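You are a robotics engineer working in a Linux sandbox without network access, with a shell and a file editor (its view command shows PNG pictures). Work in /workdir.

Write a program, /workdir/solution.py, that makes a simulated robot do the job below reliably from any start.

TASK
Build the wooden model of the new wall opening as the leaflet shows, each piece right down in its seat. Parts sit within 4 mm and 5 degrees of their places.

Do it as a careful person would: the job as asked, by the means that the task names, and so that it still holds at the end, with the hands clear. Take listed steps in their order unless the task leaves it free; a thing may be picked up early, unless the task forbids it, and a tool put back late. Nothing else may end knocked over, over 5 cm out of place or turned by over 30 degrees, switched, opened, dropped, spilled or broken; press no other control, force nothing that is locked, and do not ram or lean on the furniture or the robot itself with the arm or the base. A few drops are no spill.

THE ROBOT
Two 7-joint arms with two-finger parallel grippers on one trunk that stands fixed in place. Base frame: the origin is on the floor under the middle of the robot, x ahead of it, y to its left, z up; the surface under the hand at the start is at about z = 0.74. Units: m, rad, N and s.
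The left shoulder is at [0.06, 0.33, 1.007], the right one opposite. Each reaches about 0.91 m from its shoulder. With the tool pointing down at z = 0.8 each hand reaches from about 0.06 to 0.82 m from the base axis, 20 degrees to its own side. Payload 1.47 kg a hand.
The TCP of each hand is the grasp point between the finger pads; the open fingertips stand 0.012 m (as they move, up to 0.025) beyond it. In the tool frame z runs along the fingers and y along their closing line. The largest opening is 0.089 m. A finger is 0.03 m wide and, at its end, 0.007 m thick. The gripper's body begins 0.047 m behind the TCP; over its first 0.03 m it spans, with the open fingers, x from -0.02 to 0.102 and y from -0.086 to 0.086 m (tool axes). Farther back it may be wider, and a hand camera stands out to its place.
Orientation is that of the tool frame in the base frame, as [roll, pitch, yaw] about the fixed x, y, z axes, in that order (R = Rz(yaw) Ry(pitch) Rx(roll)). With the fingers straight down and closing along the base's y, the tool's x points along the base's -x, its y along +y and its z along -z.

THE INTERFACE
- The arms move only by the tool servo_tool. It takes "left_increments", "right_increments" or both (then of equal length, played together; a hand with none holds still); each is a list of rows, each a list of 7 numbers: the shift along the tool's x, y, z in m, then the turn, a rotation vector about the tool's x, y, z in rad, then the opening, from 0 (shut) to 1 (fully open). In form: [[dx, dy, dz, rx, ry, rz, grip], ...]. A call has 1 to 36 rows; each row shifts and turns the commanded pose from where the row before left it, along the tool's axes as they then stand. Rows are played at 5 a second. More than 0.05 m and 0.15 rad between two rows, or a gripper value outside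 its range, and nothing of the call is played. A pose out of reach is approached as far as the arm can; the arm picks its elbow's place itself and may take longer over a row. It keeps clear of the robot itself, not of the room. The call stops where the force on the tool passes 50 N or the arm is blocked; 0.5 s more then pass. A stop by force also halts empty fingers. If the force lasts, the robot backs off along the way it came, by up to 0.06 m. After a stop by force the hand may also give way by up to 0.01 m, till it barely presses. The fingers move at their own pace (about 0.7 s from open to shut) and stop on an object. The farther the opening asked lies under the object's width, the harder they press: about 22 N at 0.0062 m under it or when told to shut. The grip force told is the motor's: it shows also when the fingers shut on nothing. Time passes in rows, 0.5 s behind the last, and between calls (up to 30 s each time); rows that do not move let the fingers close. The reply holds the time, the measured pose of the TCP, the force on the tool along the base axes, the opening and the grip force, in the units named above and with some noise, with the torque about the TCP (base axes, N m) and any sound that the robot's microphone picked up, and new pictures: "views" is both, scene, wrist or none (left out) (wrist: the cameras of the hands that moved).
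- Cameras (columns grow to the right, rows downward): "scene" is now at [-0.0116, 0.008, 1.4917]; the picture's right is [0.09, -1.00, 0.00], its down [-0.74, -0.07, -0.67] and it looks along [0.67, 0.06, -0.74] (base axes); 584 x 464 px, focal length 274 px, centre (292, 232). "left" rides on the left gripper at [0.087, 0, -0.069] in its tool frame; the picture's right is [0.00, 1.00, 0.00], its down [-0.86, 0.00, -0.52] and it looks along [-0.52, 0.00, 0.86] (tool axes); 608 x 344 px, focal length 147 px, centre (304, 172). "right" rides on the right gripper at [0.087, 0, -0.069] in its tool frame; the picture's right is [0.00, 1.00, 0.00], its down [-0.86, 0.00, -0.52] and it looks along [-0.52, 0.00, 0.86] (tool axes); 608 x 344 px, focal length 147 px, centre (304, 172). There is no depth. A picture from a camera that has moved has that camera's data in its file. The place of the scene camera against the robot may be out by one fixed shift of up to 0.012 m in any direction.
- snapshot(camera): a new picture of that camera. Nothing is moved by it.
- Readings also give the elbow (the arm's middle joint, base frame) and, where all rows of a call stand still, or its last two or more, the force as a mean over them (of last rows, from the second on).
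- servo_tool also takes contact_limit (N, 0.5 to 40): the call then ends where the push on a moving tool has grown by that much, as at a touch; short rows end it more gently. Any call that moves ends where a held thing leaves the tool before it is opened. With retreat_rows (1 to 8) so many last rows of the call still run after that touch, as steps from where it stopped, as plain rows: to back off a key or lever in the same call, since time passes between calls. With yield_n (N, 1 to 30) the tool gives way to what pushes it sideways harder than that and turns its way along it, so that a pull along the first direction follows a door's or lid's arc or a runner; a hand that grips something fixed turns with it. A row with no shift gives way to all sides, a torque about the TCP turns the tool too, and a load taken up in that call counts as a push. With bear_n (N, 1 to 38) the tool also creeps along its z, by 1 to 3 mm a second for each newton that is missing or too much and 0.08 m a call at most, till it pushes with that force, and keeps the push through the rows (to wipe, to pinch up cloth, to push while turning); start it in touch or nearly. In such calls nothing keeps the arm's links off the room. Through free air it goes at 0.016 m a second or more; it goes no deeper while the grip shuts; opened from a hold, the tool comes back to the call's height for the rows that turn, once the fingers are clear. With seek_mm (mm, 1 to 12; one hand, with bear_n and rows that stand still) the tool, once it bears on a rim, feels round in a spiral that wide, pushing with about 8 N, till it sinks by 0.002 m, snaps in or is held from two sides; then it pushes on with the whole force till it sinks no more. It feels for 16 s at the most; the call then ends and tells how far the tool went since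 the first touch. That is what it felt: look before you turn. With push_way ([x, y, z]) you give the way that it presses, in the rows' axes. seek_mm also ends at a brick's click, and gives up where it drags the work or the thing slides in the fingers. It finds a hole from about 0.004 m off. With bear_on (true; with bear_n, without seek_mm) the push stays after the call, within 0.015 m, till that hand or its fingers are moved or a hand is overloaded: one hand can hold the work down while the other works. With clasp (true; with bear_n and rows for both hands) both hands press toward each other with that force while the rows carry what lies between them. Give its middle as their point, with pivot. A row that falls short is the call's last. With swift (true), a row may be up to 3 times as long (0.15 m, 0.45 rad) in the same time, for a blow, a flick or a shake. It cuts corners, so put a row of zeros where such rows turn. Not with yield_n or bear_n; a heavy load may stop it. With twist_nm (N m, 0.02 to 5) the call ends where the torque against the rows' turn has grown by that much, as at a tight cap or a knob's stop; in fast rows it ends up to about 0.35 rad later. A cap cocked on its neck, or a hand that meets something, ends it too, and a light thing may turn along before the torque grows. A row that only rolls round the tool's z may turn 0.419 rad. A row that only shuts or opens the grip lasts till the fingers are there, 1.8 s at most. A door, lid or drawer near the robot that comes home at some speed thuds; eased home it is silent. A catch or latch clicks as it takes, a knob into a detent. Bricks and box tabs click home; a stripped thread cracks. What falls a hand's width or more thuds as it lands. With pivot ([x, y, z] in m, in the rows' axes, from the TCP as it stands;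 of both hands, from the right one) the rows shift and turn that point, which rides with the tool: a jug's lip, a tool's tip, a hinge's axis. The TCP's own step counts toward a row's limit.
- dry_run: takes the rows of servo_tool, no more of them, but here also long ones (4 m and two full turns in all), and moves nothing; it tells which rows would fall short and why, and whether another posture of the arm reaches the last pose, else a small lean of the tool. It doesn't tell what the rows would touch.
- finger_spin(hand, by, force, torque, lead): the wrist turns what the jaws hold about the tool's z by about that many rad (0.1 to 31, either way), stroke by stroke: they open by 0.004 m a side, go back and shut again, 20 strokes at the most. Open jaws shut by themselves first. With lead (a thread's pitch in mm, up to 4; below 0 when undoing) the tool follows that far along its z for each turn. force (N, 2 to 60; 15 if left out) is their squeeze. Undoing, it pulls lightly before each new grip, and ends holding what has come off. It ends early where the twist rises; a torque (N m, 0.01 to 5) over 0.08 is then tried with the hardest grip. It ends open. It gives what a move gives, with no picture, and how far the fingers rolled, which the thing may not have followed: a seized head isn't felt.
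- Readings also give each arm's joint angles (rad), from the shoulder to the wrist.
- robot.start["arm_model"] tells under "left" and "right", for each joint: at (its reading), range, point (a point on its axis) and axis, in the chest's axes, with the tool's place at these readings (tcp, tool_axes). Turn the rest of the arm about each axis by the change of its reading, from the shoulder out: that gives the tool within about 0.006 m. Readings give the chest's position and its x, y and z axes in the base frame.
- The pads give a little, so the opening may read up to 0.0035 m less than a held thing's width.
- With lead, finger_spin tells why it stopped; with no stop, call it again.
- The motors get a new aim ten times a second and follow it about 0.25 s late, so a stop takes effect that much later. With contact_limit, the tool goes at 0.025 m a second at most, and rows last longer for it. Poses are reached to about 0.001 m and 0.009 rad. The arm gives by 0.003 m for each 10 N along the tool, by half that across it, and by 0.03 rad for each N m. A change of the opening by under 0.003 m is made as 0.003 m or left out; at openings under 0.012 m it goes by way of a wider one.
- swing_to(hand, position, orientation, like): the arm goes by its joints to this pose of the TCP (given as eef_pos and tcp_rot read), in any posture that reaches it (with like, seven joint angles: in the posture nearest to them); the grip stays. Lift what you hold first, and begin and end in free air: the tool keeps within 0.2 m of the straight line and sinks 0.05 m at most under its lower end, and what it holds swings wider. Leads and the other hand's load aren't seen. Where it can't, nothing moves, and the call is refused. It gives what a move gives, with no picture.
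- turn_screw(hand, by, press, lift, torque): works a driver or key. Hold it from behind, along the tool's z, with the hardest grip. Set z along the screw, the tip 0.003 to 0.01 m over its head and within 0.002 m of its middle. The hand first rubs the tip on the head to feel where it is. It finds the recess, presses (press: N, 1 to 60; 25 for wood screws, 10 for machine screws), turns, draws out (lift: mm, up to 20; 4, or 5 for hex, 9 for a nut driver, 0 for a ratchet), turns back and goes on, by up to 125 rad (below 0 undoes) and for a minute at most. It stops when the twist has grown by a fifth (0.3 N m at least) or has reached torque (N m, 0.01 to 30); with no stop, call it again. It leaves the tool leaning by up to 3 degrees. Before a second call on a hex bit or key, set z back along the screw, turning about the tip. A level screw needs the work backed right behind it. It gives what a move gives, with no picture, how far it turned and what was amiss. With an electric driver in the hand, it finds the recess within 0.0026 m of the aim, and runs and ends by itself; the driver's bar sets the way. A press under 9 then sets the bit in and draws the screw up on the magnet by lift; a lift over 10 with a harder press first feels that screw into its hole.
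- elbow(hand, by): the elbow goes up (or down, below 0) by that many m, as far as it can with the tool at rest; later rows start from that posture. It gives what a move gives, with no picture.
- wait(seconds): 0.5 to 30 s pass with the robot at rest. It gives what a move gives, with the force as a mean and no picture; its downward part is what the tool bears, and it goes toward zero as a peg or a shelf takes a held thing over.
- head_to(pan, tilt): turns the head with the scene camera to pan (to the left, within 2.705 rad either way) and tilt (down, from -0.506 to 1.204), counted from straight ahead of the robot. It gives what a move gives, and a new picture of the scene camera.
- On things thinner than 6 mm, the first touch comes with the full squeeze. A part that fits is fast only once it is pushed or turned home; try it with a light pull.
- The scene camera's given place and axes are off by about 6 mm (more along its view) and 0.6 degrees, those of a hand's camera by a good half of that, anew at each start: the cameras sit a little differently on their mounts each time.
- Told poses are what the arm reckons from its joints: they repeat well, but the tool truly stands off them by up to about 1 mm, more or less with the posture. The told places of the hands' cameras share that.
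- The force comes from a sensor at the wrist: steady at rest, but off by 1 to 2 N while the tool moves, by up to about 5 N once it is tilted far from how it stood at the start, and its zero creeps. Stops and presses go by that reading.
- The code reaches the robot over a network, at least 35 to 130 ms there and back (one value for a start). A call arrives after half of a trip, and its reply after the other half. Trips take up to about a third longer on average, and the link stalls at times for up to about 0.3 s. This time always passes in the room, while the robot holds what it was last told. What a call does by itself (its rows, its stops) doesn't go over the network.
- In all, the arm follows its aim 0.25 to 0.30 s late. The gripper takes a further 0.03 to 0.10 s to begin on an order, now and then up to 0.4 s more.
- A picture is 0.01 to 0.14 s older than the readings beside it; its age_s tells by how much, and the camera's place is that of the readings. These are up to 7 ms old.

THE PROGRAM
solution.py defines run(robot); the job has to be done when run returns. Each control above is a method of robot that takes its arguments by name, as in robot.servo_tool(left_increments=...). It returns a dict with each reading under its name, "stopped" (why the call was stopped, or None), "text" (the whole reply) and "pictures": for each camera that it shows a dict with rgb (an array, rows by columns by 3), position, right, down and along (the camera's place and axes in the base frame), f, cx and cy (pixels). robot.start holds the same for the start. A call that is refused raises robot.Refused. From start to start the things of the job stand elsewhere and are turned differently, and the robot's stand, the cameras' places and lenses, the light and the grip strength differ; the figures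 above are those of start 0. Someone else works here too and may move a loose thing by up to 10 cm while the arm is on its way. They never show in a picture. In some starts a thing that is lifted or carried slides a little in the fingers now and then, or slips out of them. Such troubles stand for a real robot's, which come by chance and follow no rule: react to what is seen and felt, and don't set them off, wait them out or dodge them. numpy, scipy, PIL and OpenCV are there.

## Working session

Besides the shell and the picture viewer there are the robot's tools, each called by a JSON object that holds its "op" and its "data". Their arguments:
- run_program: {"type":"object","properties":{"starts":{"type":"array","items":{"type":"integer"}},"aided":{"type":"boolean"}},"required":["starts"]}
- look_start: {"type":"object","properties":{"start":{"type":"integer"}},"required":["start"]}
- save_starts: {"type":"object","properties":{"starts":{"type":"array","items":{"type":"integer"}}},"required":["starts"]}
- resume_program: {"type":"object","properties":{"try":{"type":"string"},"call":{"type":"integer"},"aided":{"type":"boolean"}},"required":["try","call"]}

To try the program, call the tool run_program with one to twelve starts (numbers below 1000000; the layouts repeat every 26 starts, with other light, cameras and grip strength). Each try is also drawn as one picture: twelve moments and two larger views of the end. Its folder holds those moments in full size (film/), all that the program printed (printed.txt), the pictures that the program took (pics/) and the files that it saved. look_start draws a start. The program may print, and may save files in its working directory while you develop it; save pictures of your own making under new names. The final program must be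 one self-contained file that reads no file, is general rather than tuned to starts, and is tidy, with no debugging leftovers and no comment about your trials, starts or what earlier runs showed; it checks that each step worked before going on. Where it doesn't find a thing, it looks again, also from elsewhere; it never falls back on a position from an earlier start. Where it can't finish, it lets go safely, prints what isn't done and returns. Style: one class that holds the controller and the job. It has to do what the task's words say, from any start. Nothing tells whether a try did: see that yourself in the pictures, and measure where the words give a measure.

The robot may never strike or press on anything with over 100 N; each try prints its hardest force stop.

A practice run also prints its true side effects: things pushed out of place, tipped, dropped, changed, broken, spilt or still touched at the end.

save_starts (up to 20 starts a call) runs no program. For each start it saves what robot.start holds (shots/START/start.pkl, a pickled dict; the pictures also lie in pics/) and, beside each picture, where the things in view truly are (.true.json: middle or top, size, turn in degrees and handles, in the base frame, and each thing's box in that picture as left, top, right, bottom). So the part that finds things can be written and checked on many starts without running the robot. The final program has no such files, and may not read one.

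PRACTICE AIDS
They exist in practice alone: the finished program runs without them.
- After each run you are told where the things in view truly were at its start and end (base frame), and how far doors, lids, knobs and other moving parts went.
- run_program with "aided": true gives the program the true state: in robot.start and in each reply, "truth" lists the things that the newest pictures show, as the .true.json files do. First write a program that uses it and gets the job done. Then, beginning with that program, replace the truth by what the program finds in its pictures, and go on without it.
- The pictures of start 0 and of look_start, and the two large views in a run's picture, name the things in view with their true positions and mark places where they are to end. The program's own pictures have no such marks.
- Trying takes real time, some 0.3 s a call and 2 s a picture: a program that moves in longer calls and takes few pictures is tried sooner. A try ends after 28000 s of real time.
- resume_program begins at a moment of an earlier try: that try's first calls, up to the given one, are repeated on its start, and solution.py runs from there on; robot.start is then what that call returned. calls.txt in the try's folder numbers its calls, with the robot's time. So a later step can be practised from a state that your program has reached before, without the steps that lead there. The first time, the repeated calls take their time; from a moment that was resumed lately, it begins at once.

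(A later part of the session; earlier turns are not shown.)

```bash
cd /workdir && cat src/a_math.py src/b_shapes.py
```

```text
"""Builds the wooden framing model of the new wall opening, as its leaflet shows."""
import functools
import itertools
import math
from types import SimpleNamespace as Record

import cv2
import numpy as np
from scipy.ndimage import map_coordinates, uniform_filter1d
from scipy.spatial.transform import Rotation

MM = 0.001
HANDS = ("left", "right")
SIDE = {"left": 1.0, "right": -1.0}
OTHER = {"left": "right", "right": "left"}
FULL_OPENING = 0.089
FINGERS_DOWN = np.diag([1.0, -1.0, -1.0])
inverse = np.linalg.inv


# Frames are 4 x 4 matrices.

def rotation(vector):
    return cv2.Rodrigues(np.asarray(vector, float))[0]


def rotvec(matrix):
    return Rotation.from_matrix(matrix).as_rotvec()


def pose(position=(0.0, 0.0, 0.0), matrix=None):
    result = np.eye(4)
    result[:3, 3] = position
    if matrix is not None:
        result[:3, :3] = matrix
    return result


def twisted(twist):
    return pose(twist[:3], rotation(twist[3:]))


def flat_pose(x, y, z, yaw=0.0):
    return pose((x, y, z), rotation((0.0, 0.0, yaw)))


def apply(frame, points):
    return np.asarray(points) @ frame[:3, :3].T + frame[:3, 3]


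def turned(point, vector):
    """A turn about a point."""
    return pose(point, rotation(vector)) @ pose(-np.asarray(point))


def carried(frame, balls):
    """Balls (x, y, z, radius) that ride with a frame."""
    return np.c_[apply(frame, balls[:, :3]), balls[:, 3]]


def shifted(frame, offset):
    return pose(offset) @ frame


def raised(frame, height):
    return shifted(frame, (0.0, 0.0, height))


def wrap(angle):
    return (angle + math.pi) % (2 * math.pi) - math.pi


def yaw_of(frame):
    return math.atan2(frame[1, 0], frame[0, 0])


def distance(first, second):
    return float(np.linalg.norm(first[:3, 3] - second[:3, 3]))


def angle_between(first, second):
    return float(np.linalg.norm(rotvec(first[:3, :3].T @ second[:3, :3])))


def alignment(start, end):
    """The smallest turn, as a rotation vector, that lays one unit vector along the line of another."""
    axis = np.cross(start, end) * math.copysign(1.0, start @ end)
    size = max(np.linalg.norm(axis), 1e-9)
    return axis / size * math.asin(min(1.0, size))


def tool_pose(position, heading, tilt, roll=0.0):
    """Tool with its camera towards the heading and its fingers leaning that way by tilt, to the left by roll."""
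    turn = rotation((0, 0, heading)) @ rotation((roll, 0, 0)) @ rotation((0, -tilt, 0))
    return pose(position, turn @ FINGERS_DOWN)


def lean_and_spin(frame):
    """Splits a tool's orientation into a lean from straight down and a spin about the fingers."""
    x, y, z = frame[:3, 2]
    size = math.hypot(x, y)
    lean = np.array([y, -x, 0.0]) * math.atan2(size, -z) / max(size, 1e-9)
    upright = rotation(-lean) @ frame[:3, 0]
    return lean, math.atan2(upright[1], upright[0])


# Shapes are given in mm, from the middle of a thing's underside. A box is (x0, x1, y0, y1, z0, z1).

def outline(x0, x1, y0, y1, z):
    corners = [(x0, y0, z), (x1, y0, z), (x1, y1, z), (x0, y1, z)]
    return list(zip(corners, corners[1:] + corners[:1]))


def uprights(x0, x1, y0, y1, z0, z1):
    return [((x, y, z0), (x, y, z1)) for x in (x0, x1) for y in (y0, y1)]


def box_edges(x0, x1, y0, y1, z0, z1):
    return outline(x0, x1, y0, y1, z0) + outline(x0, x1, y0, y1, z1) + uprights(x0, x1, y0, y1, z0, z1)


def hole(x, y, z):
    return outline(x - 5.3, x + 5.3, y - 9.3, y + 9.3, z)


def notched_top(half_length, plain, notched, notch_back, z):
    """Outline of a top face with the six joist notches in one of its long sides."""
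    corners = [(half_length, notched, z), (half_length, plain, z), (-half_length, plain, z), (-half_length, notched, z)]
    for x in NOTCHES:
        corners += [(x - 5.3, notched, z), (x - 5.3, notch_back, z), (x + 5.3, notch_back, z), (x + 5.3, notched, z)]
    return list(zip(corners, corners[1:] + corners[:1]))


def spread(low, high, pitch, margin=0.5):
    count = max(1, round((high - low) / pitch))
    return low + (high - low) * (np.arange(count) + margin) / (count - 1 + 2 * margin)


def shape(painted, edges):
    """Solid boxes, points on their faces with the paint there, and points along the visible edges."""
    boxes = np.array([box for box, _ in painted], float).reshape(-1, 3, 2).transpose(0, 2, 1)
    spots, paints, points, ways = [], [], [], []
    for (low, high), (_, paint) in zip(boxes, painted):
        for axis, level in itertools.product(range(3), range(2)):
            grid = [spread(low[i], high[i], max(9, (high[i] - low[i]) / 12)) for i in range(3)]
            grid[axis] = [(low, high)[level][axis]]
            face = list(itertools.product(*grid))
            if min(np.delete(high - low, axis)) > 4:
                spots += face
                paints += [paint] * len(face)
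    for start, end in np.array(edges, float):
        length = np.linalg.norm(end - start)
        for share in spread(0, length, min(max(3.5, length / 24), length / 2), 0.8) / length:
            points.append(start + share * (end - start))
            ways.append(end - start)
    balls = [(*middle, 0.6 * min(high - low)) for low, high in boxes if min(high - low) < 40 and max(high - low) > 40
             for middle in itertools.product(*(spread(low[i], high[i], max(9, 0.7 * min(high - low))) for i in range(3)))]
    low, high = boxes[:, 0].min(0) * MM, boxes[:, 1].max(0) * MM
    return Record(boxes=boxes * MM, coats=[paint for _, paint in painted], balls=np.array(balls) * MM,
                  corners=np.array([corner for box in boxes for corner in itertools.product(*box.T)]) * MM,
                  high=high, size=high - low, middle=(low + high) / 2, along=int(np.argmax(high - low)),
                  spots=np.array(spots) * MM, paints=np.array(paints), points=np.array(points) * MM, ways=np.array(ways) * MM)


def stud_shape(length, paint):
    edges = uprights(-5, 5, -9, 9, 6, length - 6) + outline(-3.5, 3.5, -7.5, 7.5, 0) + outline(-3.5, 3.5, -7.5, 7.5, length)
    return shape([((-5, 5, -9, 9, 4, length - 4), paint), ((-3.5, 3.5, -7.5, 7.5, 0, length), paint)],
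                 edges + outline(-5, 5, -9, 9, 5)[::2])


LW, LD, LY, LZ = 213, 187, 150, 268
NOTCHES = (-135, -81, -27, 27, 81, 135)
SHAPES = {
    "base": shape(
        [((-170, 170, -82, 82, 0, 37), "wood"), ((-170, 170, -82, -34, 37, 38), "wood"),
         ((-170, 170, -34, 56, 37, 38), "floor"), ((-170, 170, 56, 82, 38, 238), "white")],
        box_edges(-170, 170, -82, 82, 0, 38) + uprights(-170, 170, 56, 82, 38, 238)
        + notched_top(170, 82, 56, 68.3, 238) + [((-170, y, 38), (170, y, 38)) for y in (-34, 56)]
        + [edge for x in (-145, -88, -75, 75, 88, 145) for edge in hole(x, -50, 38)]),
    "rack": shape(
        [((-56, 56, -135, 135, 0, 24), "wood")],
        box_edges(-56, 56, -135, 135, 0, 24) + [edge for x in (-32, 32) for y in range(-112, 113, 56) for edge in hole(x, y, 24)]),
    "leaflet": shape(
        [((-LW, LW, 1, LD, 0, 3), "white")],
        outline(-LW, LW, 0, LD, 3) + [((-LW, LY, LZ), (LW, LY, LZ))] + [((x, 0, 3), (x, LY, LZ)) for x in (-LW, LW)]),
    "board": shape([((-LW, LW, 1, 6, 0, math.hypot(LY, LZ - 3)), "print")], outline(-LW, LW, 0, 0, 0)[:1]),
    "plate": shape(
        [((-156.5, 156.5, -16, 16, 0, 19), "wood"), ((-156.5, 156.5, -16, 2, 19, 33), "red")],
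        box_edges(-156.5, 156.5, -16, 16, 0, 19) + notched_top(156.5, -16, 2, -10.3, 33)),
    "header": shape(
        [((-82.7, 82.7, -14, 14, 0, 28), "orange")]
        + [((x, x + 6.8, y, y + 4.7, 0, 28), "orange") for x in (-89.5, 82.7) for y in (-14, 9.3)],
        [((-89.5, y, z), (89.5, y, z)) for y in (-14, 14) for z in (0, 28)] + uprights(-89.5, 89.5, -14, 14, 0, 28)
        + [((x, -9.3, 28), (x, 9.3, 28)) for x in (-82.7, 82.7)]
        + [((x, y, 28), (x, y + 4.7, 28)) for x in (-89.5, 89.5) for y in (-14, 9.3)]
        + [edge for x in (-48, 0, 48) for edge in hole(x, 0, 28)]),
    "joist": shape([((-4.8, 4.8, -63.8, 63.8, 0.8, 21.2), "yellow")], box_edges(-4.8, 4.8, -63.8, 63.8, 0.8, 21.2)),
    "jack": stud_shape(140, "red"),
    "long": stud_shape(210, "wood"),
    "short": stud_shape(53, "wood"),
}
RACK_SLOTS = [("short", -32, -112)] + [(kind, x, y) for x in (-32, 32) for kind, y in
                                       (("short", -56), ("jack", 0), ("long", 56), ("long", 112))]
RACK_DEPTH = 4 * MM
BOARD = pose((0, 0, 3 * MM), rotation((-math.atan2(LY, LZ - 3), 0, 0)))

# Paints against the table's colour, as logarithms: red / green and blue / green, how these two change with
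# the brightness, their spreads, and the least brightness.
PAINTS = {
    "table": ((0.0, 0.0), (0.0, 0.0), (0.07, 0.09), -2.0),
    "white": ((-0.38, 0.34), (0.0, 0.0), (0.11, 0.12), 0.5),
    "wood": ((-0.10, -0.25), (-0.07, 0.11), (0.08, 0.14), 0.0),
    "yellow": ((-0.10, -0.56), (-0.06, 0.12), (0.08, 0.16), -0.4),
    "floor": ((0.29, -0.75), (0.0, 0.0), (0.11, 0.19), -0.8),
    "orange": ((0.41, -0.9), (-0.1, 0.0), (0.14, 0.28), -1.0),
    "red": ((0.38, -0.28), (0.0, 0.0), (0.15, 0.15), -0.7),
}


# The paints that a piece of each paint can't be told from.
LOOKALIKES = {"wood": ("wood", "yellow"), "yellow": ("wood", "yellow"), "orange": ("orange", "floor", "red"), "red": ("red", "orange")}


def bar(paint, height, half_x, half_y, gap):
    """Pattern of a painted rectangle with bare table around it."""
    x, y = half_x + gap, half_y + gap
    share = half_y / (half_x + half_y)
    return [(paint, height, [((-half_x, half_x, -half_y, half_y), 1.0),
                             ((x, x + 9, -half_y, half_y), -0.15 - 0.2 * share), ((-x - 9, -x, -half_y, half_y), -0.15 - 0.2 * share),
                             ((-half_x, half_x, y, y + 9), -0.35 + 0.2 * share), ((-half_x, half_x, -y - 9, -y), -0.35 + 0.2 * share)])]


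# What a thing looks like from above: layers of (paint, height, rectangles with their weights).
PATTERNS = {
    "base": [("white", 238, [((-170, 170, 56, 82), 0.5), ((-170, 170, 26, 46), -0.15), ((-170, 170, 92, 112), -0.15),
                             ((176, 200, 56, 82), -0.1), ((-200, -176, 56, 82), -0.1)]),
             ("floor", 38, [((-170, 170, -34, 30), 0.5)]), ("wood", 38, [((-170, 170, -82, -34), 0.4)])],
    "rack": bar("wood", 18, 56, 135, 8),
    "leaflet": [("white", 3, [((-LW, LW, 2, 14), 0.5), ((-LW, LW, -14, -2), -0.5)]),
                ("white", LZ, [((-LW, LW, LY - 14, LY - 2), 0.3), ((-LW, LW, LY + 4, LY + 16), -0.3)]),
                ("white", LZ / 2, [((s * (LW - 7) - 6, s * (LW - 7) + 6, LY / 2 - 20, LY / 2 + 20), 0.2) for s in (-1, 1)]
                 + [((s * (LW + 9) - 6, s * (LW + 9) + 6, LY / 2 - 20, LY / 2 + 20), -0.2) for s in (-1, 1)])],
    "plate": [(paint, height, [((x0, x1, y0 - 7, y1 - 7), weight) for (x0, x1, y0, y1), weight in parts])
              for paint, height, parts in bar("red", 28, 156, 9, 8)] + [("wood", 15, [((-156, 156, 4, 16), 0.3)])],
    "header": bar("orange", 18, 88, 14, 9),
    "joist": bar("yellow", 13, 5, 64, 9),
}

# How far a pose may be off before a fit: shifts (m) and turns (rad) along the thing's own axes.
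ON_TABLE = np.array([0.01, 0.01, 1e-4, 1e-4, 1e-4, 0.1])
ANYHOW = np.array([0.005, 0.005, 0.005, 0.1, 0.1, 0.1])
BETWEEN_PADS = np.array([0.008, 1e-4, 0.008, 0.002, 0.1, 0.002])
MOUNT_ERROR = np.array([0.003, 0.003, 0.004, 0.007, 0.007, 0.007])
POSTURE_ERROR = np.array([0.0005, 0.0005, 0.0005, 0.001, 0.001, 0.001])
BENCH = (0.16, 0.99, -0.66, 0.64)
PADS = np.array([0.0, 0.0, 0.012])


def fingertip(opening):
    """How far the fingertips stand beyond the grasp point."""
    return math.sqrt(0.0547 ** 2 - (opening / 2 - 0.0095) ** 2) - 0.03


def hand_boxes(opening):
    inner, tip = opening / 2, fingertip(opening)
    right = np.array([[(-0.017, inner - 0.001, tip - 0.06), (0.017, inner + 0.009, tip + 0.001)],
                      [(-0.017, inner - 0.001, tip - 0.06), (0.017, inner + 0.016, tip - 0.03)],
                      [(-0.013, inner - 0.001, -0.08), (0.013, 0.056 + 0.37 * opening, tip - 0.045)]])
    left = np.sort(right * (1, -1, 1), axis=1)
    return np.concatenate([right, left, [[(-0.03, -0.055, -0.15), (0.023, 0.055, -0.046)], [(-0.045, -0.045, -0.3), (0.045, 0.045, -0.12)]]])


def meetings(starts, ways, frame, boxes):
    """For each ray and box, after how much of its way the ray is in the box; infinite if never."""
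    back = inverse(frame)
    starts, ways = apply(back, starts)[..., None, :], (ways @ back[:3, :3].T)[:, None]
    ways = np.where(np.abs(ways) < 1e-9, 1e-9, ways)
    first, second = (boxes[:, 0] + 2e-4 - starts) / ways, (boxes[:, 1] - 2e-4 - starts) / ways
    enter, leave = np.minimum(first, second).max(2), np.maximum(first, second).min(2)
    return np.where((enter < leave) & (leave > 0), enter, np.inf)


def paint_chance(tone, paint):
    """For each pixel, how likely it shows that paint rather than the table or something else."""
    def likeness(name):
        hue, drift, spreads, dimmest = PAINTS[name]
        brightness = tone[..., 1:2]
        miss = (((tone[..., ::2] - brightness - hue - brightness * drift) / spreads) ** 2).sum(-1)
        return np.exp(-miss / 2) * np.clip((tone[..., 1] - dimmest) / 0.5 + 0.5, 0, 1)

    own = likeness(paint)
    rival = 0.0 if paint == "table" else likeness("table") * np.clip((1.2 - tone[..., 1]) / 0.6, 0, 1)
    return (own / (own + rival + 0.04)).astype(np.float32)


def stencil(parts, yaw, pitch):
    """A pattern's rectangles, turned by yaw, on a grid with that pitch."""
    size = math.ceil(max(math.hypot(max(-x0, x1), max(-y0, y1)) for (x0, x1, y0, y1), _ in parts) * MM / pitch) + 1
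    down, across = np.mgrid[-size:size + 1, -size:size + 1] * pitch / MM
    x, y = across * math.cos(yaw) + down * math.sin(yaw), down * math.cos(yaw) - across * math.sin(yaw)
    result = np.zeros(x.shape, np.float32)
    for (x0, x1, y0, y1), weight in parts:
        inside = np.minimum(np.minimum(x - x0, x1 - x), np.minimum(y - y0, y1 - y))
        cover = np.clip(inside * MM / pitch + 0.5, 0, 1)
        result += weight * cover / cover.sum()
    return result


def sample(image, pixels):
    pixels = np.asarray(pixels, np.float32)
    return cv2.remap(image, pixels[..., 0], pixels[..., 1], cv2.INTER_CUBIC, borderMode=cv2.BORDER_REPLICATE)


def best_rods(volume, length):
    """The straight rods of that length (in cells) that gather most from a volume, as (share, middle, direction)."""
    chance = np.random.default_rng(0)
    cells = np.argwhere(volume > max(0.1, 0.5 * volume.max())).astype(float)
    if len(cells) < 2:
        return []
    first = cells[chance.integers(len(cells), size=40000)]
    ways = cells[chance.integers(len(cells), size=40000)] - first
    sizes = np.linalg.norm(ways, axis=1)
    keep = np.flatnonzero((sizes > 0.25 * length) & (sizes < length))[:4000]
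    first, ways, steps = first[keep], ways[keep] / sizes[keep, None], np.arange(-round(length), round(length) + 1)
    values = map_coordinates(volume, np.moveaxis(first[:, None] + steps[:, None] * ways[:, None], 2, 0), order=1, cval=-1.0)
    shares = uniform_filter1d(values, round(length), axis=1, mode="constant", cval=-1.0)
    middles, shares = first + steps[shares.argmax(1), None] * ways, shares.max(1)
    rods = []
    while len(rods) < 3 and shares.max(initial=0.0) > 0.05:
        best = shares.argmax()
        rods.append((shares[best], middles[best], ways[best]))
        shares[(np.linalg.norm(middles - middles[best], axis=1) < 0.4 * length) & (np.abs(ways @ ways[best]) > 0.9)] = 0.0
    return rods


def nearest_edges(image, pixels, normals, reach):
    """Offset along each normal to the nearest strong change of colour, and a weight for its strength."""
    steps = np.arange(-reach - 0.75, reach + 0.76, 0.25)
    profile = sample(image, pixels[:, None] + steps[:, None] * normals[:, None])
    slope = np.linalg.norm(profile[:, 4:] - profile[:, :-4], axis=2)
    contrast = slope / (np.linalg.norm(profile[:, 4:] + profile[:, :-4], axis=2) / 2 + 0.03)
    peak = (slope[:, 1:-1] >= slope[:, :-2]) & (slope[:, 1:-1] > slope[:, 2:])
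    merit = peak * np.minimum(contrast[:, 1:-1], 0.5) * np.exp(-1.5 * (steps[3:-3] / reach) ** 2)
    rows, best = np.arange(len(pixels)), merit.argmax(1) + 1
    before, top, after = slope[rows, best - 1], slope[rows, best], slope[rows, best + 1]
    offset = steps[best + 2] + 0.125 * (before - after) / np.minimum(before - 2 * top + after, -1e-9)
    found = merit.max(1) > 0
    return np.where(found, offset, 0.0), found * np.clip((contrast[rows, best] - 0.05) / 0.12, 0, 1)


# The hand as balls (x, y, z, radius) in the tool frame, and the ways to hold the pieces.

HAND_BODY = np.array([(3, y, -66, 24) for y in (-30, -10, 10, 30)] + [(0, y, -100, 32) for y in (-20, 20)]
                     + [(0, 0, z, 44) for z in (-140, -180, -220, -255)]
                     + [(88, 0, -78, 22), (60, 0, -110, 14), (-48, 0, -95, 22)]) * MM

# The forearm as balls: ahead of the wrist, to its left, radius.
FOREARM = np.array([(back, 0, 60) for back in (0, -70, -140, -210, -280)] + [(back, 50, 45) for back in (0, -70)]) * MM
CRUISE = 1.12


@functools.lru_cache(None)
def hand_balls(opening):
    inner, tip = opening / 2, fingertip(opening)
    balls = [(x, inner + 0.0035, tip - back, 0.004) for x in (-0.012, -0.004, 0.004, 0.012) for back in (0.003, 0.012, 0.021)]
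    balls += [(x, inner + 0.008, tip - back, 0.009) for x in (-0.007, 0.007) for back in (0.036, 0.05)]
    balls += list(np.linspace((0, inner + 0.014, tip - 0.052, 0.01), (0, 0.043 + 0.37 * opening, -0.045 - 0.25 * opening, 0.01), 4))
    return np.concatenate([balls, np.array(balls) * (1, -1, 1, 1), HAND_BODY])


STUDS = ("jack", "long", "short")
# Width between the fingers, the piece's axis across them, how deep it sinks into its seat, the pieces that it meets there.
SPECS = {
    "jack": Record(width=0.010, across=0, depth=0.034, meets=None),
    "long": Record(width=0.010, across=0, depth=0.034, meets=None),
    "short": Record(width=0.010, across=0, depth=0.011, meets="header"),
    "joist": Record(width=0.010, across=0, depth=0.014, meets="plate"),
    "header": Record(width=0.028, across=1, depth=0.070, meets="long"),
    "plate": Record(width=0.032, across=1, depth=0.009, meets="long"),
}
STEPS = ([("jack", x, -50, 4) for x in (75, -75)] + [("long", x, -50, 4) for x in (88, -88)] + [("header", 0, -50, 144)]
         + [("short", x, -50, 161) for x in (48, 0, -48)] + [("long", x, -50, 4) for x in (145, -145)]
         + [("plate", 0, -50, 205)] + [("joist", x, 4, 224) for x in NOTCHES])
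HALF_TURN = flat_pose(0, 0, 0, math.pi)
RETRIES = np.array([(0, 0, 0), (0, 0, 0), (0, -1.3, 0), (0, 1.3, 0), (1.3, 0, 0), (-1.3, 0, 0), (0, -2.6, 0), (0, 2.6, 0)]) * MM
PICK_GAP, PLACE_GAP = 0.022, 0.014
DETOUR, HOPELESS = 3.0, 40.0
PATIENCE, STEPS_PER_SEAT, MISSES_PER_GRIP = 16, 24, 4
FELL_SHORT = "the arm fell short"
MEETING_PLACES = [flat_pose(x, 0.0, z, yaw) for z in (1.02, 1.12, 1.22) for x in (0.45, 0.35) for yaw in (0.0, 0.5, -0.5)]


@functools.lru_cache(None)
def symmetries(kind):
    """The turns after which a piece looks and fits the same."""
    axes = [] if kind == "plate" else np.eye(3)[2:] if kind == "header" else np.eye(3)
    return [np.eye(4)] + [turned(SHAPES[kind].middle, math.pi * axis) for axis in axes]


def rolls(kind, step):
    """The turns about a piece's length, and end for end, after which it fills the same room but looks different."""
    outer = SHAPES[kind]
    along, cross = np.eye(3)[outer.along], np.eye(3)[outer.along - 1]
    ends = [np.eye(4), turned(outer.middle, math.pi * cross)][:1 + (kind == "plate")]
    return [end @ turned(outer.middle, angle * along) for angle in np.arange(0, 2 * math.pi / max(1, len(symmetries(kind)) // 2), step) for end in ends]


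@functools.lru_cache(None)
def grips_for(kind, far):
    """Ways to hold a piece, the best first. With a swing, the fingers turn it on the table as they shut."""
    size, spec = SHAPES[kind].high, SPECS[kind]
    length = 1 - spec.across
    shares = (0.0,) if kind in STUDS else (0.0, 0.3, -0.3, 0.55, -0.55, 0.8, -0.8) if far else (0.0, 0.25, -0.25, 0.5, -0.5)
    swings = (0.0, 0.25, -0.25, 0.5, -0.5, 0.7, -0.7) if far and kind not in STUDS else (0.0,)
    result = []
    for flip, share, tilt, swing in itertools.product((0, 1), shares, np.arange(0.0, 0.95 if far else 0.75, 0.1), swings):
        if swing and tilt < 0.35:
            continue
        position = np.zeros(3)
        position[length] = share * size[length]
        position[2] = size[2] - 0.012 * (kind != "short") if kind in STUDS else 0.003 + 0.0245 * math.cos(tilt) + 0.016 * math.sin(tilt)
        tool = tool_pose(position, (length / 2 + flip) * math.pi, tilt)
        pads = apply(tool, (0.0, 0.0, 0.02)) * (1, 1, 0)
        if kind in STUDS or abs(pads[length]) < size[length] - 0.008:
            result.append(Record(cost=4 * (tilt - 0.25) ** 2 + 12 * abs(position[length]) + 3 * abs(swing), tool=tool, proper=True,
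                                 width=spec.width, swing=turned(pads, (0.0, 0.0, swing)),
                                 opening=min(FULL_OPENING, (spec.width + 0.045 * abs(math.sin(swing))) / math.cos(swing) + PICK_GAP)))
    return sorted(result, key=lambda grip: grip.cost)


class Trouble(Exception):
    """A step did not work out."""
```

```bash
cd /workdir && cat src/c_see.py
```

```text
class Builder:
    def __init__(self, robot):
        self.robot = robot
        self.state = dict(robot.start)
        self.aim = {hand: self.tool(hand) for hand in HANDS}
        self.opening = {hand: FULL_OPENING for hand in HANDS}
        chest = np.array(robot.start["chest position"])
        self.shoulder = {hand: chest + robot.start["arm_model"][hand]["point"][0] for hand in HANDS}
        self.mount = {hand: np.zeros(6) for hand in HANDS}
        self.tint = {}
        self.table = 0.74
        self.things = []
        self.base = self.rack = None
        self.clutter = np.zeros((0, 2))
        self.last_seen = None
        self.tried = []
        self.pulls_left = 8
        self.count = 0
        self.seats = [Record(kind=kind, local=pose(np.array(place) * MM), piece=None, misses=0) for kind, *place in STEPS]

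    # ---- what is where

    def add(self, kind, local, parent=None):
        """A thing stands on the table (no parent), in another thing, or in a hand (given by its name)."""
        self.count += 1
        thing = Record(kind=kind, shape=SHAPES[kind], local=local, parent=parent, seat=None, proper=True, misses=0, number=self.count)
        self.things.append(thing)
        return thing

    def anchor(self, parent):
        if parent is None:
            return pose((0.0, 0.0, self.table))
        return self.tool(parent) if parent in HANDS else self.frame(parent)

    def frame(self, thing):
        return self.anchor(thing.parent) @ thing.local

    def attach(self, thing, parent, frame):
        thing.parent, thing.local = parent, inverse(self.anchor(parent)) @ frame

    def belongs(self, thing, group):
        """Whether a thing is one of the group or stands in one of them."""
        return any(thing is other for other in group) or (isinstance(thing.parent, Record) and self.belongs(thing.parent, group))

    def forget(self, thing):
        self.things = [other for other in self.things if not self.belongs(other, [thing])]

    def tool(self, hand):
        turn = Rotation.from_euler("xyz", self.state[hand + "_tcp_rot"])
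        return pose(self.state[hand + "_eef_pos"], turn.as_matrix())

    # ---- seeing

    def view_of(self, hand, picture):
        axes = np.array([picture["right"], picture["down"], picture["along"]], float).T
        return Record(hand=hand, image=(np.asarray(picture["rgb"], np.float32) / 255) ** 2.2,
                      told=pose(picture["position"], Rotation.from_matrix(axes).as_matrix()), focal=picture["f"],
                      middle=np.array([picture["cx"], picture["cy"]]) - 0.5,
                      error=np.zeros(6), chances={}, tool=self.tool(hand), hands=[self.hand_solid(each) for each in HANDS])

    def hand_solid(self, hand):
        return self.tool(hand), hand_boxes(self.state[hand + "_opening"])

    def camera(self, view):
        return view.told @ twisted(self.mount[view.hand] + view.error)

    def project(self, view, points):
        seen = apply(inverse(self.camera(view)), points)
        return seen[..., :2] / np.maximum(seen[..., 2:], 1e-3) * view.focal + view.middle, seen

    def visible(self, view, points, ignore=()):
        pixels, seen = self.project(view, points)
        height, width = view.image.shape[:2]
        result = (seen[:, 2] > 0.02) & (pixels > 3).all(1) & (pixels < (width - 4, height - 4)).all(1)
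        eye = self.camera(view)[:3, 3]
        solids = [(self.frame(thing), thing.shape.boxes) for thing in self.things if not self.belongs(thing, ignore)]
        for frame, boxes in view.hands + solids:
            result[result] = (meetings(points[result], eye - points[result], frame, boxes) >= 1).all(1)
        return result

    def edge_terms(self, view, thing, pivot, reach):
        """Gaps (px) from a thing's edges to those in a picture, with weights and slopes by its twist and the camera's."""
        frame = self.frame(thing)
        points = apply(frame, thing.shape.points)
        keep = self.visible(view, points)
        points, ways = points[keep], thing.shape.ways[keep] @ frame[:3, :3].T
        pixels, seen = self.project(view, points)
        along = (self.project(view, points + ways * 0.001)[0] - pixels) * 1000
        size = np.linalg.norm(along, axis=1)
        normals = along[:, ::-1] * (1, -1) / np.maximum(size, 1e-9)[:, None]
        gaps, weights = nearest_edges(view.image, pixels, normals, reach) if keep.any() else (size, size)
        pull = np.c_[normals, -(normals * seen[:, :2]).sum(1) / seen[:, 2]] * view.focal / seen[:, 2:]
        own = pull @ self.camera(view)[:3, :3].T @ (frame @ pivot)[:3, :3]
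        share = np.clip(size / reach ** 2 / 1.5, 0, 1)
        return Record(gaps=gaps, weights=weights * share, share=share,
                      by_thing=np.c_[own, np.cross(apply(inverse(pivot), thing.shape.points[keep]), own)],
                      by_camera=-np.c_[pull, np.cross(seen, pull)])

    def fit(self, views, things, leeway, reaches=(3, 2, 1.5), pivot=np.eye(4), calibrate=False):
        """Moves things (and the cameras) till their edges lie on those in the pictures; gives the share that does and their count."""
        count = len(things)
        starts = [thing.local for thing in things]
        values = np.array([np.zeros(6)] * count + [self.mount[hand] for hand in HANDS] + [view.error for view in views])
        stiffness = np.ravel([leeway] * count + [MOUNT_ERROR] * 2 + [POSTURE_ERROR] * len(views)) ** -2.0
        free = slice(None) if calibrate else slice(6 * count)
        for reach in reaches:
            terms, slopes = [], []
            for (shot, view), (index, thing) in itertools.product(enumerate(views), enumerate(things)):
                terms.append(self.edge_terms(view, thing, pivot, reach))
                slope = np.zeros((len(terms[-1].gaps), len(values), 6))
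                slope[:, index] = terms[-1].by_thing
                slope[:, count + HANDS.index(view.hand)] = slope[:, count + 2 + shot] = terms[-1].by_camera
                slopes.append(slope.reshape(len(slope), values.size)[:, free])
            slopes = np.concatenate(slopes)
            gaps, strength, share = (np.concatenate([vars(t)[key] for t in terms]) for key in ("gaps", "weights", "share"))
            step = np.zeros(slopes.shape[1])
            for _ in range(6):
                weights = 2.0 * strength / (1 + ((gaps - slopes @ step) / (reach / 4)) ** 2)
                normal = slopes.T @ (slopes * weights[:, None]) + np.diag(stiffness[free])
                step = np.linalg.solve(normal, slopes.T @ (weights * gaps) - (stiffness * values.ravel())[free])
            values.ravel()[free] += step
            for thing, start, twist in zip(things, starts, values):
                thing.local = start @ pivot @ twisted(twist) @ inverse(pivot)
            self.mount = dict(zip(HANDS, values[count:]))
            for view, error in zip(views, values[count + 2:]):
                view.error = error
        return float((strength * (np.abs(gaps - slopes @ step) < 0.7)).sum() / (share.sum() + 4)), float(share.sum())

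    def chance(self, view, paint):
        """Picture of how likely each pixel shows a paint; the table's colour is the yardstick."""
        if not view.chances:
            ground = np.array(list(itertools.product(np.arange(0.22, 0.92, 0.012), np.arange(-0.42, 0.52, 0.012), [self.table])))
            keep = self.visible(view, ground)
            tones = sample(np.log(view.image + 0.003), self.project(view, ground[keep] if keep.any() else ground)[0][None])[0]
            hues = tones[:, ::2] - tones[:, 1:2]
            tint = self.tint.get(view.hand)
            brown = (hues > (0.15, -0.65)).all(1) if tint is None else (np.abs(hues - tint[::2] + tint[1]) < 0.12).all(1)
            view.tint = np.median(tones[brown] if brown.sum() > 20 else tones if tint is None else [tint], axis=0)
            view.tone = np.log(view.image + 0.003) - view.tint
        if paint not in view.chances:
            view.chances[paint] = paint_chance(view.tone, paint)
        return view.chances[paint]

    def paint_match(self, views, thing):
        """How much of a thing shows its paint, and how many of its spots are in sight."""
        spots = apply(self.frame(thing), thing.shape.spots)
        found = []
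        for view in views:
            keep = self.visible(view, spots)
            for paint in set(thing.shape.paints[keep]):
                pixels = self.project(view, spots[keep & (thing.shape.paints == paint)])[0]
                found += list(sample(self.chance(view, paint), pixels[None])[0])
        return sum(found) / (len(found) + 2), len(found)

    def plan_view(self, views, paint, height, xs, ys, ignore=(), unseen=0.0):
        """Map of a paint as if it all lay at that height, with known things and the fingers left out."""
        points = np.stack([*np.meshgrid(xs, ys), np.full((len(ys), len(xs)), self.table + height)], axis=-1)
        coarse = cv2.resize(points, (len(xs) // 3, len(ys) // 3))
        weights = np.full(points.shape[:2], 1e-3)
        total = unseen * weights
        for view in views:
            eye = self.camera(view)[:3, 3]
            if eye[2] > self.table + height + 0.03:
                behind = eye + (coarse - eye) * (eye[2] - self.table) / (eye[2] - self.table - height)
                free = self.visible(view, behind.reshape(-1, 3), ignore).reshape(coarse.shape[:2])
                pixels, seen = self.project(view, points)
                weight = (cv2.resize(free.astype(np.float32), (len(xs), len(ys))) > 0.8) / (seen ** 2).sum(-1) ** 2
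                total += weight * sample(self.chance(view, paint), pixels.clip(-9, 9999))
                weights += weight
        return (total / weights).astype(np.float32)

    def candidates(self, views, thing, area, yaws):
        """The few poses on the table, within the area, that match a thing's pattern best."""
        pattern = PATTERNS[thing.kind]
        size = max(np.abs(rectangle).max() for _, _, parts in pattern for rectangle, _ in parts) * MM
        pitch = float(np.clip(size / 40, 0.003, 0.005))
        xs, ys = np.arange(area[0] - size, area[1] + size, pitch), np.arange(area[2] - size, area[3] + size, pitch)
        maps = [self.plan_view(views, paint, height * MM, xs, ys, [thing]) for paint, height, _ in pattern]
        best, best_yaw = np.full(maps[0].shape, -1.0), np.zeros(maps[0].shape)
        for yaw in yaws:
            score = sum(cv2.filter2D(plan, -1, stencil(layer[2], yaw, pitch), borderType=cv2.BORDER_CONSTANT)
                        for plan, layer in zip(maps, pattern))
            best_yaw[score > best] = yaw
            best = np.maximum(best, score)
        best[:, (xs < area[0]) | (xs > area[1])] = best[(ys < area[2]) | (ys > area[3])] = -1.0
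        result = []
        while len(result) < 3 and best.max() > 0.2:
            row, column = np.unravel_index(best.argmax(), best.shape)
            result.append(flat_pose(xs[column], ys[row], 0.0, best_yaw[row, column]))
            cv2.circle(best, (int(column), int(row)), round(0.03 / pitch), -1.0, -1)
        return result

    def settle(self, views, thing, start, reaches=(5, 4, 3, 2, 1.5), leeway=ON_TABLE, paint=True):
        """Fits a thing from a start: where it ends, how well the pictures bear that out (0 to 1), and by how much."""
        thing.local = start
        quality, count = self.fit(views, [thing], leeway, reaches, pose(thing.shape.middle, self.frame(thing)[:3, :3].T))
        if paint and thing.kind != "leaflet":
            studs = [other for other in self.of_kind("long", "jack") if other.parent is thing and thing.kind == "rack"]
            matches = [self.paint_match(views, part) for part in [thing] + studs]
            quality *= math.sqrt(min(1.0, np.mean([match for match, spots in matches if spots] or [0.0]) / 0.7))
        twins = self.solids([(self.frame(other), other.shape.boxes) for other in self.of_kind(thing.kind) if other is not thing])
        if len(twins.halves) and (self.gaps(carried(self.frame(thing), thing.shape.balls) * (1, 1, 1, 0), twins) == 0).mean() > 0.2:
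            quality = 0.0
        return Record(local=thing.local, quality=quality, merit=(quality - 0.45) * count)

    def search(self, views, thing, near=False, least=0.65):
        """Puts a thing where the pictures show it, near its last place or anywhere; tells whether they do."""
        last, area = Record(local=thing.local, quality=least), BENCH
        yaws, flips = np.arange(0, math.pi * (1 + (len(PATTERNS[thing.kind]) > 1)), 0.05), [np.eye(4)]
        if near:
            area, yaws = np.repeat(last.local[:2, 3], 2) + (-0.14, 0.14, -0.14, 0.14), yaw_of(last.local) + np.arange(-0.8, 0.81, 0.05)
        elif thing.kind in ("base", "rack", "plate"):
            flips.append(flat_pose(0, sum(PATTERNS[thing.kind][0][2][0][0][2:]) * MM, 0, math.pi))
        fits = [self.settle(views, thing, local @ flip) for local in self.candidates(views, thing, area, yaws) for flip in flips]
        best = max([last] + fits, key=lambda each: each.quality)
        thing.local = best.local
        self.note("search", thing.kind, best.quality, best.local[:2, 3], np.sort([each.quality for each in fits])[-3:])
        return best is not last

    def discover(self, views, kind, least=0.65):
        """Adds a thing of that kind if the pictures show one that isn't known yet."""
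        thing = self.add(kind, flat_pose(0.0, 0.0, -1.0))
        if kind == "leaflet":
            self.add("board", BOARD, thing)
        if kind == "rack":
            for stud, x, y in RACK_SLOTS:
                self.add(stud, pose((x * MM, y * MM, RACK_DEPTH)), thing)
        if self.search(views, thing, least=least):
            return thing
        self.forget(thing)
        return None

    def scenery(self, view):
        """What the known things put into a picture of half its size: depth and paint."""
        rows, columns = np.mgrid[0.5:view.image.shape[0]:2, 0.5:view.image.shape[1]:2]
        camera = self.camera(view)
        rays = np.c_[(np.c_[columns.ravel(), rows.ravel()] - view.middle) / view.focal, np.ones(rows.size)] @ camera[:3, :3].T
        solids = view.hands + [(self.frame(thing), thing.shape.boxes) for thing in self.things]
        coats = ["hand"] * sum(len(boxes) for _, boxes in view.hands) + [coat for thing in self.things for coat in thing.shape.coats]
        depths = np.concatenate([meetings(camera[:3, 3], rays, frame, boxes) for frame, boxes in solids], axis=1)
        depth = depths.min(1).reshape(rows.shape)
        return depth, np.where(depth < np.inf, np.array(coats)[depths.argmin(1)].reshape(rows.shape), "table")

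    def traces(self, view, kind, points):
        """How much a picture speaks for (1) or against (-1) an unknown piece at these points, and which it sees."""
        paints = set(SHAPES[kind].coats)
        depth, coats = self.scenery(view)
        alike = np.isin(coats, ["print", "hand"] + [name for paint in paints for name in LOOKALIKES[paint]])
        alike = cv2.resize(cv2.dilate(alike.astype(np.float32), np.ones((3, 3))), view.image.shape[1::-1])
        evidence = np.minimum(2 * np.max([self.chance(view, paint) for paint in paints], axis=0) - 1, 1 - alike)
        pixels, seen = self.project(view, points)
        column, row = np.moveaxis(np.clip(pixels.round(), 0, np.array(view.image.shape[1::-1]) - 1).astype(int), -1, 0)
        sees = (np.abs(pixels - np.stack([column, row], axis=-1)) < 1).all(-1) & (seen[..., 2] < depth[row // 2, column // 2])
        return cv2.blur(evidence, (2, 2))[row, column] * sees, sees

    def rods(self, views, kind, area):
        """Poses in space along which the pictures show the paint of a piece that isn't known."""
        outer, pitch = SHAPES[kind], 0.006
        grid = np.moveaxis(np.mgrid[area[0]:area[1]:pitch, area[2]:area[3]:pitch, self.table:self.table + 0.28:pitch], 0, -1)
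        evidence, count = np.sum([self.traces(view, kind, grid) for view in views], axis=0)
        for share, middle, way in best_rods(evidence / (count + 1), outer.size.max() / pitch):
            self.note("rod", share, grid[0, 0, 0] + pitch * middle, way)
            across = np.cross((0.0, 0.0, 1.0), way) + (0.0, 1e-6, 0.0)
            across /= np.linalg.norm(across)
            axes = np.roll(np.c_[way, across, np.cross(way, across)], outer.along, axis=1)
            yield pose(grid[0, 0, 0] + pitch * middle, axes) @ pose(-outer.middle)

    def rest(self, piece):
        """Turns a piece's frame the right way up where its symmetry allows, and lays it level if it is on the table."""
        frame = max((self.frame(piece) @ turn for turn in symmetries(piece.kind)), key=lambda each: each[2, 2])
        corners = apply(frame, piece.shape.corners)
        middle, low = apply(frame, piece.shape.middle), corners[:, 2].min() - self.table
        axis = frame[:3, np.abs(frame[2, :3]).argmax()]
        flat = turned(middle, alignment(axis, np.array([0.0, 0.0, 1.0]))) @ frame
        if low < 0.004 and abs(axis[2]) > 0.9 and np.abs(apply(flat, piece.shape.corners) - corners).max() < 0.005:
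            frame = raised(flat, self.table + np.ptp(apply(flat, piece.shape.corners)[:, 2]) / 2 - middle[2])
        self.attach(piece, None, frame)

    def locate(self, views, kind, area):
        """Adds a piece that may lie or lean in any way, if the pictures show one that isn't known yet."""
        sag = 0.2 * np.sort(SHAPES[kind].size)[1]
        frames = [raised(rod, -sag) @ roll for rod in self.rods(views, kind, area) for roll in rolls(kind, math.pi / 4)]
        frames += [self.frame(self.rack) @ slot for slot in self.free_slots(kind)] + [self.seat_frame(self.next_seat(kind))]
        piece, fits = self.add(kind, np.eye(4)), []
        for frame in frames:
            self.settle(views, piece, raised(frame, -self.table), (3, 2), ANYHOW, paint=False)
            self.rest(piece)
            fits.append(self.settle(views, piece, piece.local, (2, 1.5)))
        best = max(fits, key=lambda each: each.merit)
        piece.local = best.local
        self.note("locate", kind, best.merit, best.quality, apply(self.frame(piece), piece.shape.middle), piece.local[2, :3], np.sort([each.merit for each in fits])[-4:])
        if best.quality > 0.55 and best.merit > 5:
            return piece
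        self.forget(piece)
        return None

    def free_slots(self, kind):
        slots = [pose((x * MM, y * MM, RACK_DEPTH)) for stud, x, y in RACK_SLOTS if stud == kind]
        return [slot for slot in slots if all(stud.parent is not self.rack or distance(stud.local, slot) > 0.01 for stud in self.of_kind(kind))]

    def note(self, *words):
        pass

    def of_kind(self, *kinds):
        return [thing for thing in self.things if thing.kind in kinds]

    def look(self, hand):
        self.move(hand, self.aim[hand], views="wrist")
        return self.view_of(hand, self.state["pictures"][hand])
```

```bash
cd /workdir && cat src/d_move.py
```

```text
    # ---- moving

    def call(self, control, **arguments):
        reply = getattr(self.robot, control)(**arguments)
        self.state.update(reply)
        for hand in HANDS:
            piece = self.held(hand)
            if piece and self.opening[hand] == 0 and self.state[hand + "_opening"] < 0.005:
                self.lose(piece)
                raise Trouble("the %s slipped out of the %s hand" % (piece.kind, hand))
        return reply

    def lose(self, piece):
        self.last_seen = apply(self.frame(piece), piece.shape.middle)
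        if piece.seat:
            piece.seat.piece = None
        self.forget(piece)

    def held(self, hand):
        return next((thing for thing in self.things if thing.parent == hand), None)

    def force(self, hand):
        return np.array(self.state[hand + "_wrist_force"], float)

    def bearing(self, hand, position):
        return math.atan2(position[1] - self.shoulder[hand][1], position[0] - self.shoulder[hand][0])

    def posture(self, hand, tool):
        """The arm behind a tool pose with its elbow up: its stretch, two wrist angles and balls along the forearm."""
        axis, shoulder = tool[:3, 2], self.shoulder[hand]
        out = tool[:3, 3] - 0.247 * axis - shoulder
        radial = out - (out @ axis) * axis
        radial /= np.linalg.norm(radial)
        wrist = out - 0.076 * radial
        stretch = float(np.linalg.norm(wrist))
        slope = math.acos(min(1.0, (0.035 + stretch ** 2) / (0.7024 * stretch))) - math.asin(wrist[2] / stretch) + 0.222
        x, y = wrist[:2] / np.linalg.norm(wrist[:2])
        forearm = np.array([(x * math.cos(slope), y * math.cos(slope), -math.sin(slope)), (-y, x, 0.0)])
        return Record(stretch=stretch, spin=math.atan2(radial @ tool[:3, 1], radial @ tool[:3, 0]),
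                      bend=math.atan2(forearm[0] @ radial, forearm[0] @ axis),
                      balls=np.c_[shoulder + wrist + FOREARM[:, :2] @ forearm, FOREARM[:, 2]])

    def strain(self, hand, tool):
        """How awkward a tool pose is for an arm; infinite where it is out of reach."""
        arm = self.posture(hand, tool)
        if not 0.19 < arm.stretch < 0.64 or abs(arm.spin) > 2.5 or tool[1, 3] * SIDE[hand] < -0.26:
            return math.inf
        return 2000 * max(0.0, arm.stretch - 0.6) ** 2 + 0.08 * arm.spin ** 2 + 3 * max(0.0, 0.13 - arm.bend)

    def solids(self, placed_boxes):
        backs = np.array([inverse(frame) for frame, boxes in placed_boxes for _ in boxes]).reshape(-1, 4, 4)
        boxes = np.array([box for _, boxes in placed_boxes for box in boxes]).reshape(-1, 2, 3)
        return Record(turns=backs[:, :3, :3].reshape(-1, 3).T, shifts=backs[:, :3, 3] - boxes.mean(1), halves=(boxes[:, 1] - boxes[:, 0]) / 2)

    def obstacles(self, ignore=(), hands=()):
        """The things that stand about, and these hands with what they hold."""
        return self.solids([(self.frame(thing), thing.shape.boxes) for thing in self.things
                            if not self.belongs(thing, ignore) and (thing.parent not in HANDS or thing.parent in hands)]
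                           + [self.hand_solid(hand) for hand in hands])

    def gaps(self, balls, obstacles):
        """Distance from each ball to the nearest obstacle."""
        inside = np.abs((balls[:, :3] @ obstacles.turns).reshape(len(balls), -1, 3) + obstacles.shifts) - obstacles.halves
        return np.sqrt((np.maximum(inside, 0) ** 2).sum(2).min(1, initial=1.0)) - balls[:, 3]

    def placed(self, hand, tools, balls):
        """Balls that ride with the tool, and those of the forearm, at each of these tool poses."""
        return np.concatenate([carried(tool, balls) for tool in tools] + [self.posture(hand, tool).balls for tool in tools])

    def clearance(self, hand, tools, balls, obstacles, table=True):
        placed = self.placed(hand, tools, balls)
        floor = (placed[:, 2] - placed[:, 3]).min() - self.table if table else math.inf
        return min(float(self.gaps(placed, obstacles).min()), floor)

    def load_balls(self, hand):
        piece = self.held(hand)
        if piece is None:
            return hand_balls(self.opening[hand])
        return np.concatenate([hand_balls(self.state[hand + "_opening"]), carried(piece.local, piece.shape.balls)])

    def between(self, hand, start, end, step, wrist=0.0):
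        """Poses on the straight way between two, spinning the way that the last joint allows."""
        lean0, spin0 = lean_and_spin(start)
        lean1, spin1 = lean_and_spin(end)
        middle = self.bearing(hand, start[:3, 3]) + SIDE[hand] * wrist
        spin0 = middle + wrap(spin0 - middle)
        middle = self.bearing(hand, end[:3, 3])
        spin1 = spin0 + wrap(spin1 - spin0) if angle_between(start, end) < 0.2 else middle + wrap(spin1 - middle)
        angle = np.linalg.norm(lean1 - lean0) + abs(spin1 - spin0)
        count = max(1, math.ceil(max(distance(start, end) / step, angle / min(0.147, 5 * step)) - 1e-6))
        result = []
        for share in np.arange(1, count + 1) / count:
            turn = rotation(lean0 + share * (lean1 - lean0)) @ rotation((0, 0, spin0 + share * (spin1 - spin0)))
            result.append(pose(start[:3, 3] + share * (end[:3, 3] - start[:3, 3]), turn @ FINGERS_DOWN))
        return result

    def path(self, hand, targets, step):
        poses, wrist = [self.aim[hand]], self.state[hand + "_joint angles"][6]
        for target in targets:
            poses += self.between(hand, poses[-1], target, step, wrist)
            wrist = 0.0
        return poses

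    def move(self, hand, *targets, step=0.048, opening=None, **options):
        """Goes straight through the targets; gives why it was stopped, or None."""
        if opening is not None:
            self.opening[hand] = opening
        poses = self.path(hand, targets, step)
        grip = min(1.0, self.opening[hand] / FULL_OPENING)
        changes = [inverse(before) @ after for before, after in zip(poses, poses[1:])]
        rows = [[*map(float, change[:3, 3]), *map(float, rotvec(change[:3, :3])), grip] for change in changes]
        for first in range(0, len(rows), 36):
            stopped = self.call("servo_tool", **{hand + "_increments": rows[first:first + 36]}, **options)["stopped"]
            self.aim[hand] = poses[min(first + 36, len(rows))]
            if not stopped and (distance(self.aim[hand], self.tool(hand)) > 0.012 or angle_between(self.aim[hand], self.tool(hand)) > 0.08):
                stopped = FELL_SHORT
            if stopped:
                self.aim[hand] = self.tool(hand)
                return stopped
        return None

    def set_fingers(self, hand, opening):
        self.move(hand, self.aim[hand], opening=opening)

    def within_reach(self, hand, tool, height):
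        tool = raised(tool, height - tool[2, 3])
        bearing = self.bearing(hand, tool[:3, 3])
        for _ in range(30):
            if self.posture(hand, tool).stretch < 0.62:
                break
            tool = shifted(tool, (-0.01 * math.cos(bearing), -0.01 * math.sin(bearing), 0.0))
        return tool

    def routes(self, hand, start, goal):
        """Ways to the goal as lists of poses, the plain ones first."""
        yield [goal]
        top = max(start[2, 3], goal[2, 3])
        for height in top + np.array([0.0, 0.04, 0.08, 0.13, 0.19, 0.26, 0.33]):
            yield [self.within_reach(hand, start, height), self.within_reach(hand, goal, height), goal]
        chance = np.random.default_rng(0)
        for _ in range(150):
            height = top + chance.uniform(0.0, 0.3)
            ends = []
            for end in (start, goal):
                side = shifted(end, chance.uniform((-0.15, -0.12, 0.0), (0.04, 0.12, 0.0)))
                ends.append([self.within_reach(hand, side, end[2, 3] + chance.uniform(0, 1) ** 2 * (height - end[2, 3])),
                             self.within_reach(hand, side, height)])
            yield ends[0] + ends[1][::-1] + [goal]

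    def best_route(self, hand, goal):
        start, balls, obstacles = self.aim[hand], self.load_balls(hand), self.obstacles(hands=[OTHER[hand]])
        spare = [self.clearance(hand, [end], balls, obstacles) for end in (start, goal)]
        best, best_margin = None, -math.inf
        for route in self.routes(hand, start, goal):
            margin = math.inf
            for tool in self.path(hand, route, 0.015)[1:]:
                wanted = min(0.028, *(room - 0.002 + 0.2 * distance(tool, end) for room, end in zip(spare, (start, goal))))
                stretch = self.posture(hand, tool).stretch
                margin = min(margin, self.clearance(hand, [tool], balls, obstacles) - wanted, 0.645 - stretch, stretch - 0.17)
                if margin <= best_margin:
                    break
            if margin > best_margin:
                best, best_margin = route, margin
            if best_margin >= 0:
                break
        self.note("route", len(best), round(best_margin, 3))
        if best_margin < -0.018:
            raise Trouble("no free way for the %s hand" % hand)
        return best

    def travel(self, hand, goal, slack=0.0):
        """Goes to the goal through free air; where the arm falls short by more than the slack, it tries anew."""
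        for _ in range(3):
            stopped = self.move(hand, *self.best_route(hand, goal))
            if not stopped or (stopped == FELL_SHORT and distance(self.tool(hand), goal) < slack):
                return
            if stopped != FELL_SHORT:
                break
        raise Trouble("the %s hand was stopped on its way: %s" % (hand, stopped))

    def straighten(self, hand, goal):
        """The elbow drifts sideways as the arm works; high over the goal, it is swung back up."""
        if abs(self.state[hand + "_joint angles"][2]) < 0.25:
            return
        high = self.within_reach(hand, goal, CRUISE + max(0.0, self.load_depth(hand, goal)))
        self.travel(hand, high, slack=0.05)
        angles = self.state[hand + "_joint angles"]
        like = [-SIDE[hand] * self.bearing(hand, high[:3, 3]), 0.3, 0.0, angles[3], 0.0, angles[5], 0.0]
        try:
            self.call("swing_to", hand=hand, position=high[:3, 3].tolist(), like=like,
                      orientation=Rotation.from_matrix(high[:3, :3]).as_euler("xyz").tolist())
        except self.robot.Refused:
            return
        self.aim[hand] = self.tool(hand)

    def load_depth(self, hand, tool):
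        """How far what a hand holds hangs below its fingertips."""
        return tool[2, 3] - 0.025 - apply(tool, self.load_balls(hand)[:, :3])[:, 2].min()

    def park(self, hand):
        goal = tool_pose((0.30, 0.54 * SIDE[hand], 1.14), 0.3 * SIDE[hand], 0.2)
        if distance(self.aim[hand], goal) > 0.06:
            self.travel(hand, goal, slack=0.06)

    def use(self, hand):
        self.park(OTHER[hand])

    def steer(self, hand, target, points, tolerance=0.0006):
        """Nudges the tool till these points, given in its frame, are where the target pose has them; tells whether it could."""
        middle = pose(points.mean(0))
        for _ in range(4):
            miss = apply(target, points) - apply(self.tool(hand), points)
            self.note("steer", (miss * 1000).round(1).tolist())
            if np.abs(miss[:, :2]).max() < tolerance and np.abs(miss[:, 2]).max() < 0.002:
                break
            error = inverse(self.tool(hand) @ middle) @ target @ middle
            nudge = twisted(np.r_[0.8 * error[:3, 3], 0.6 * rotvec(error[:3, :3])])
            if np.abs(miss.mean(0)).max() > 0.006 or self.move(hand, self.aim[hand] @ middle @ nudge @ inverse(middle), contact_limit=6):
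                return False
        return True
```

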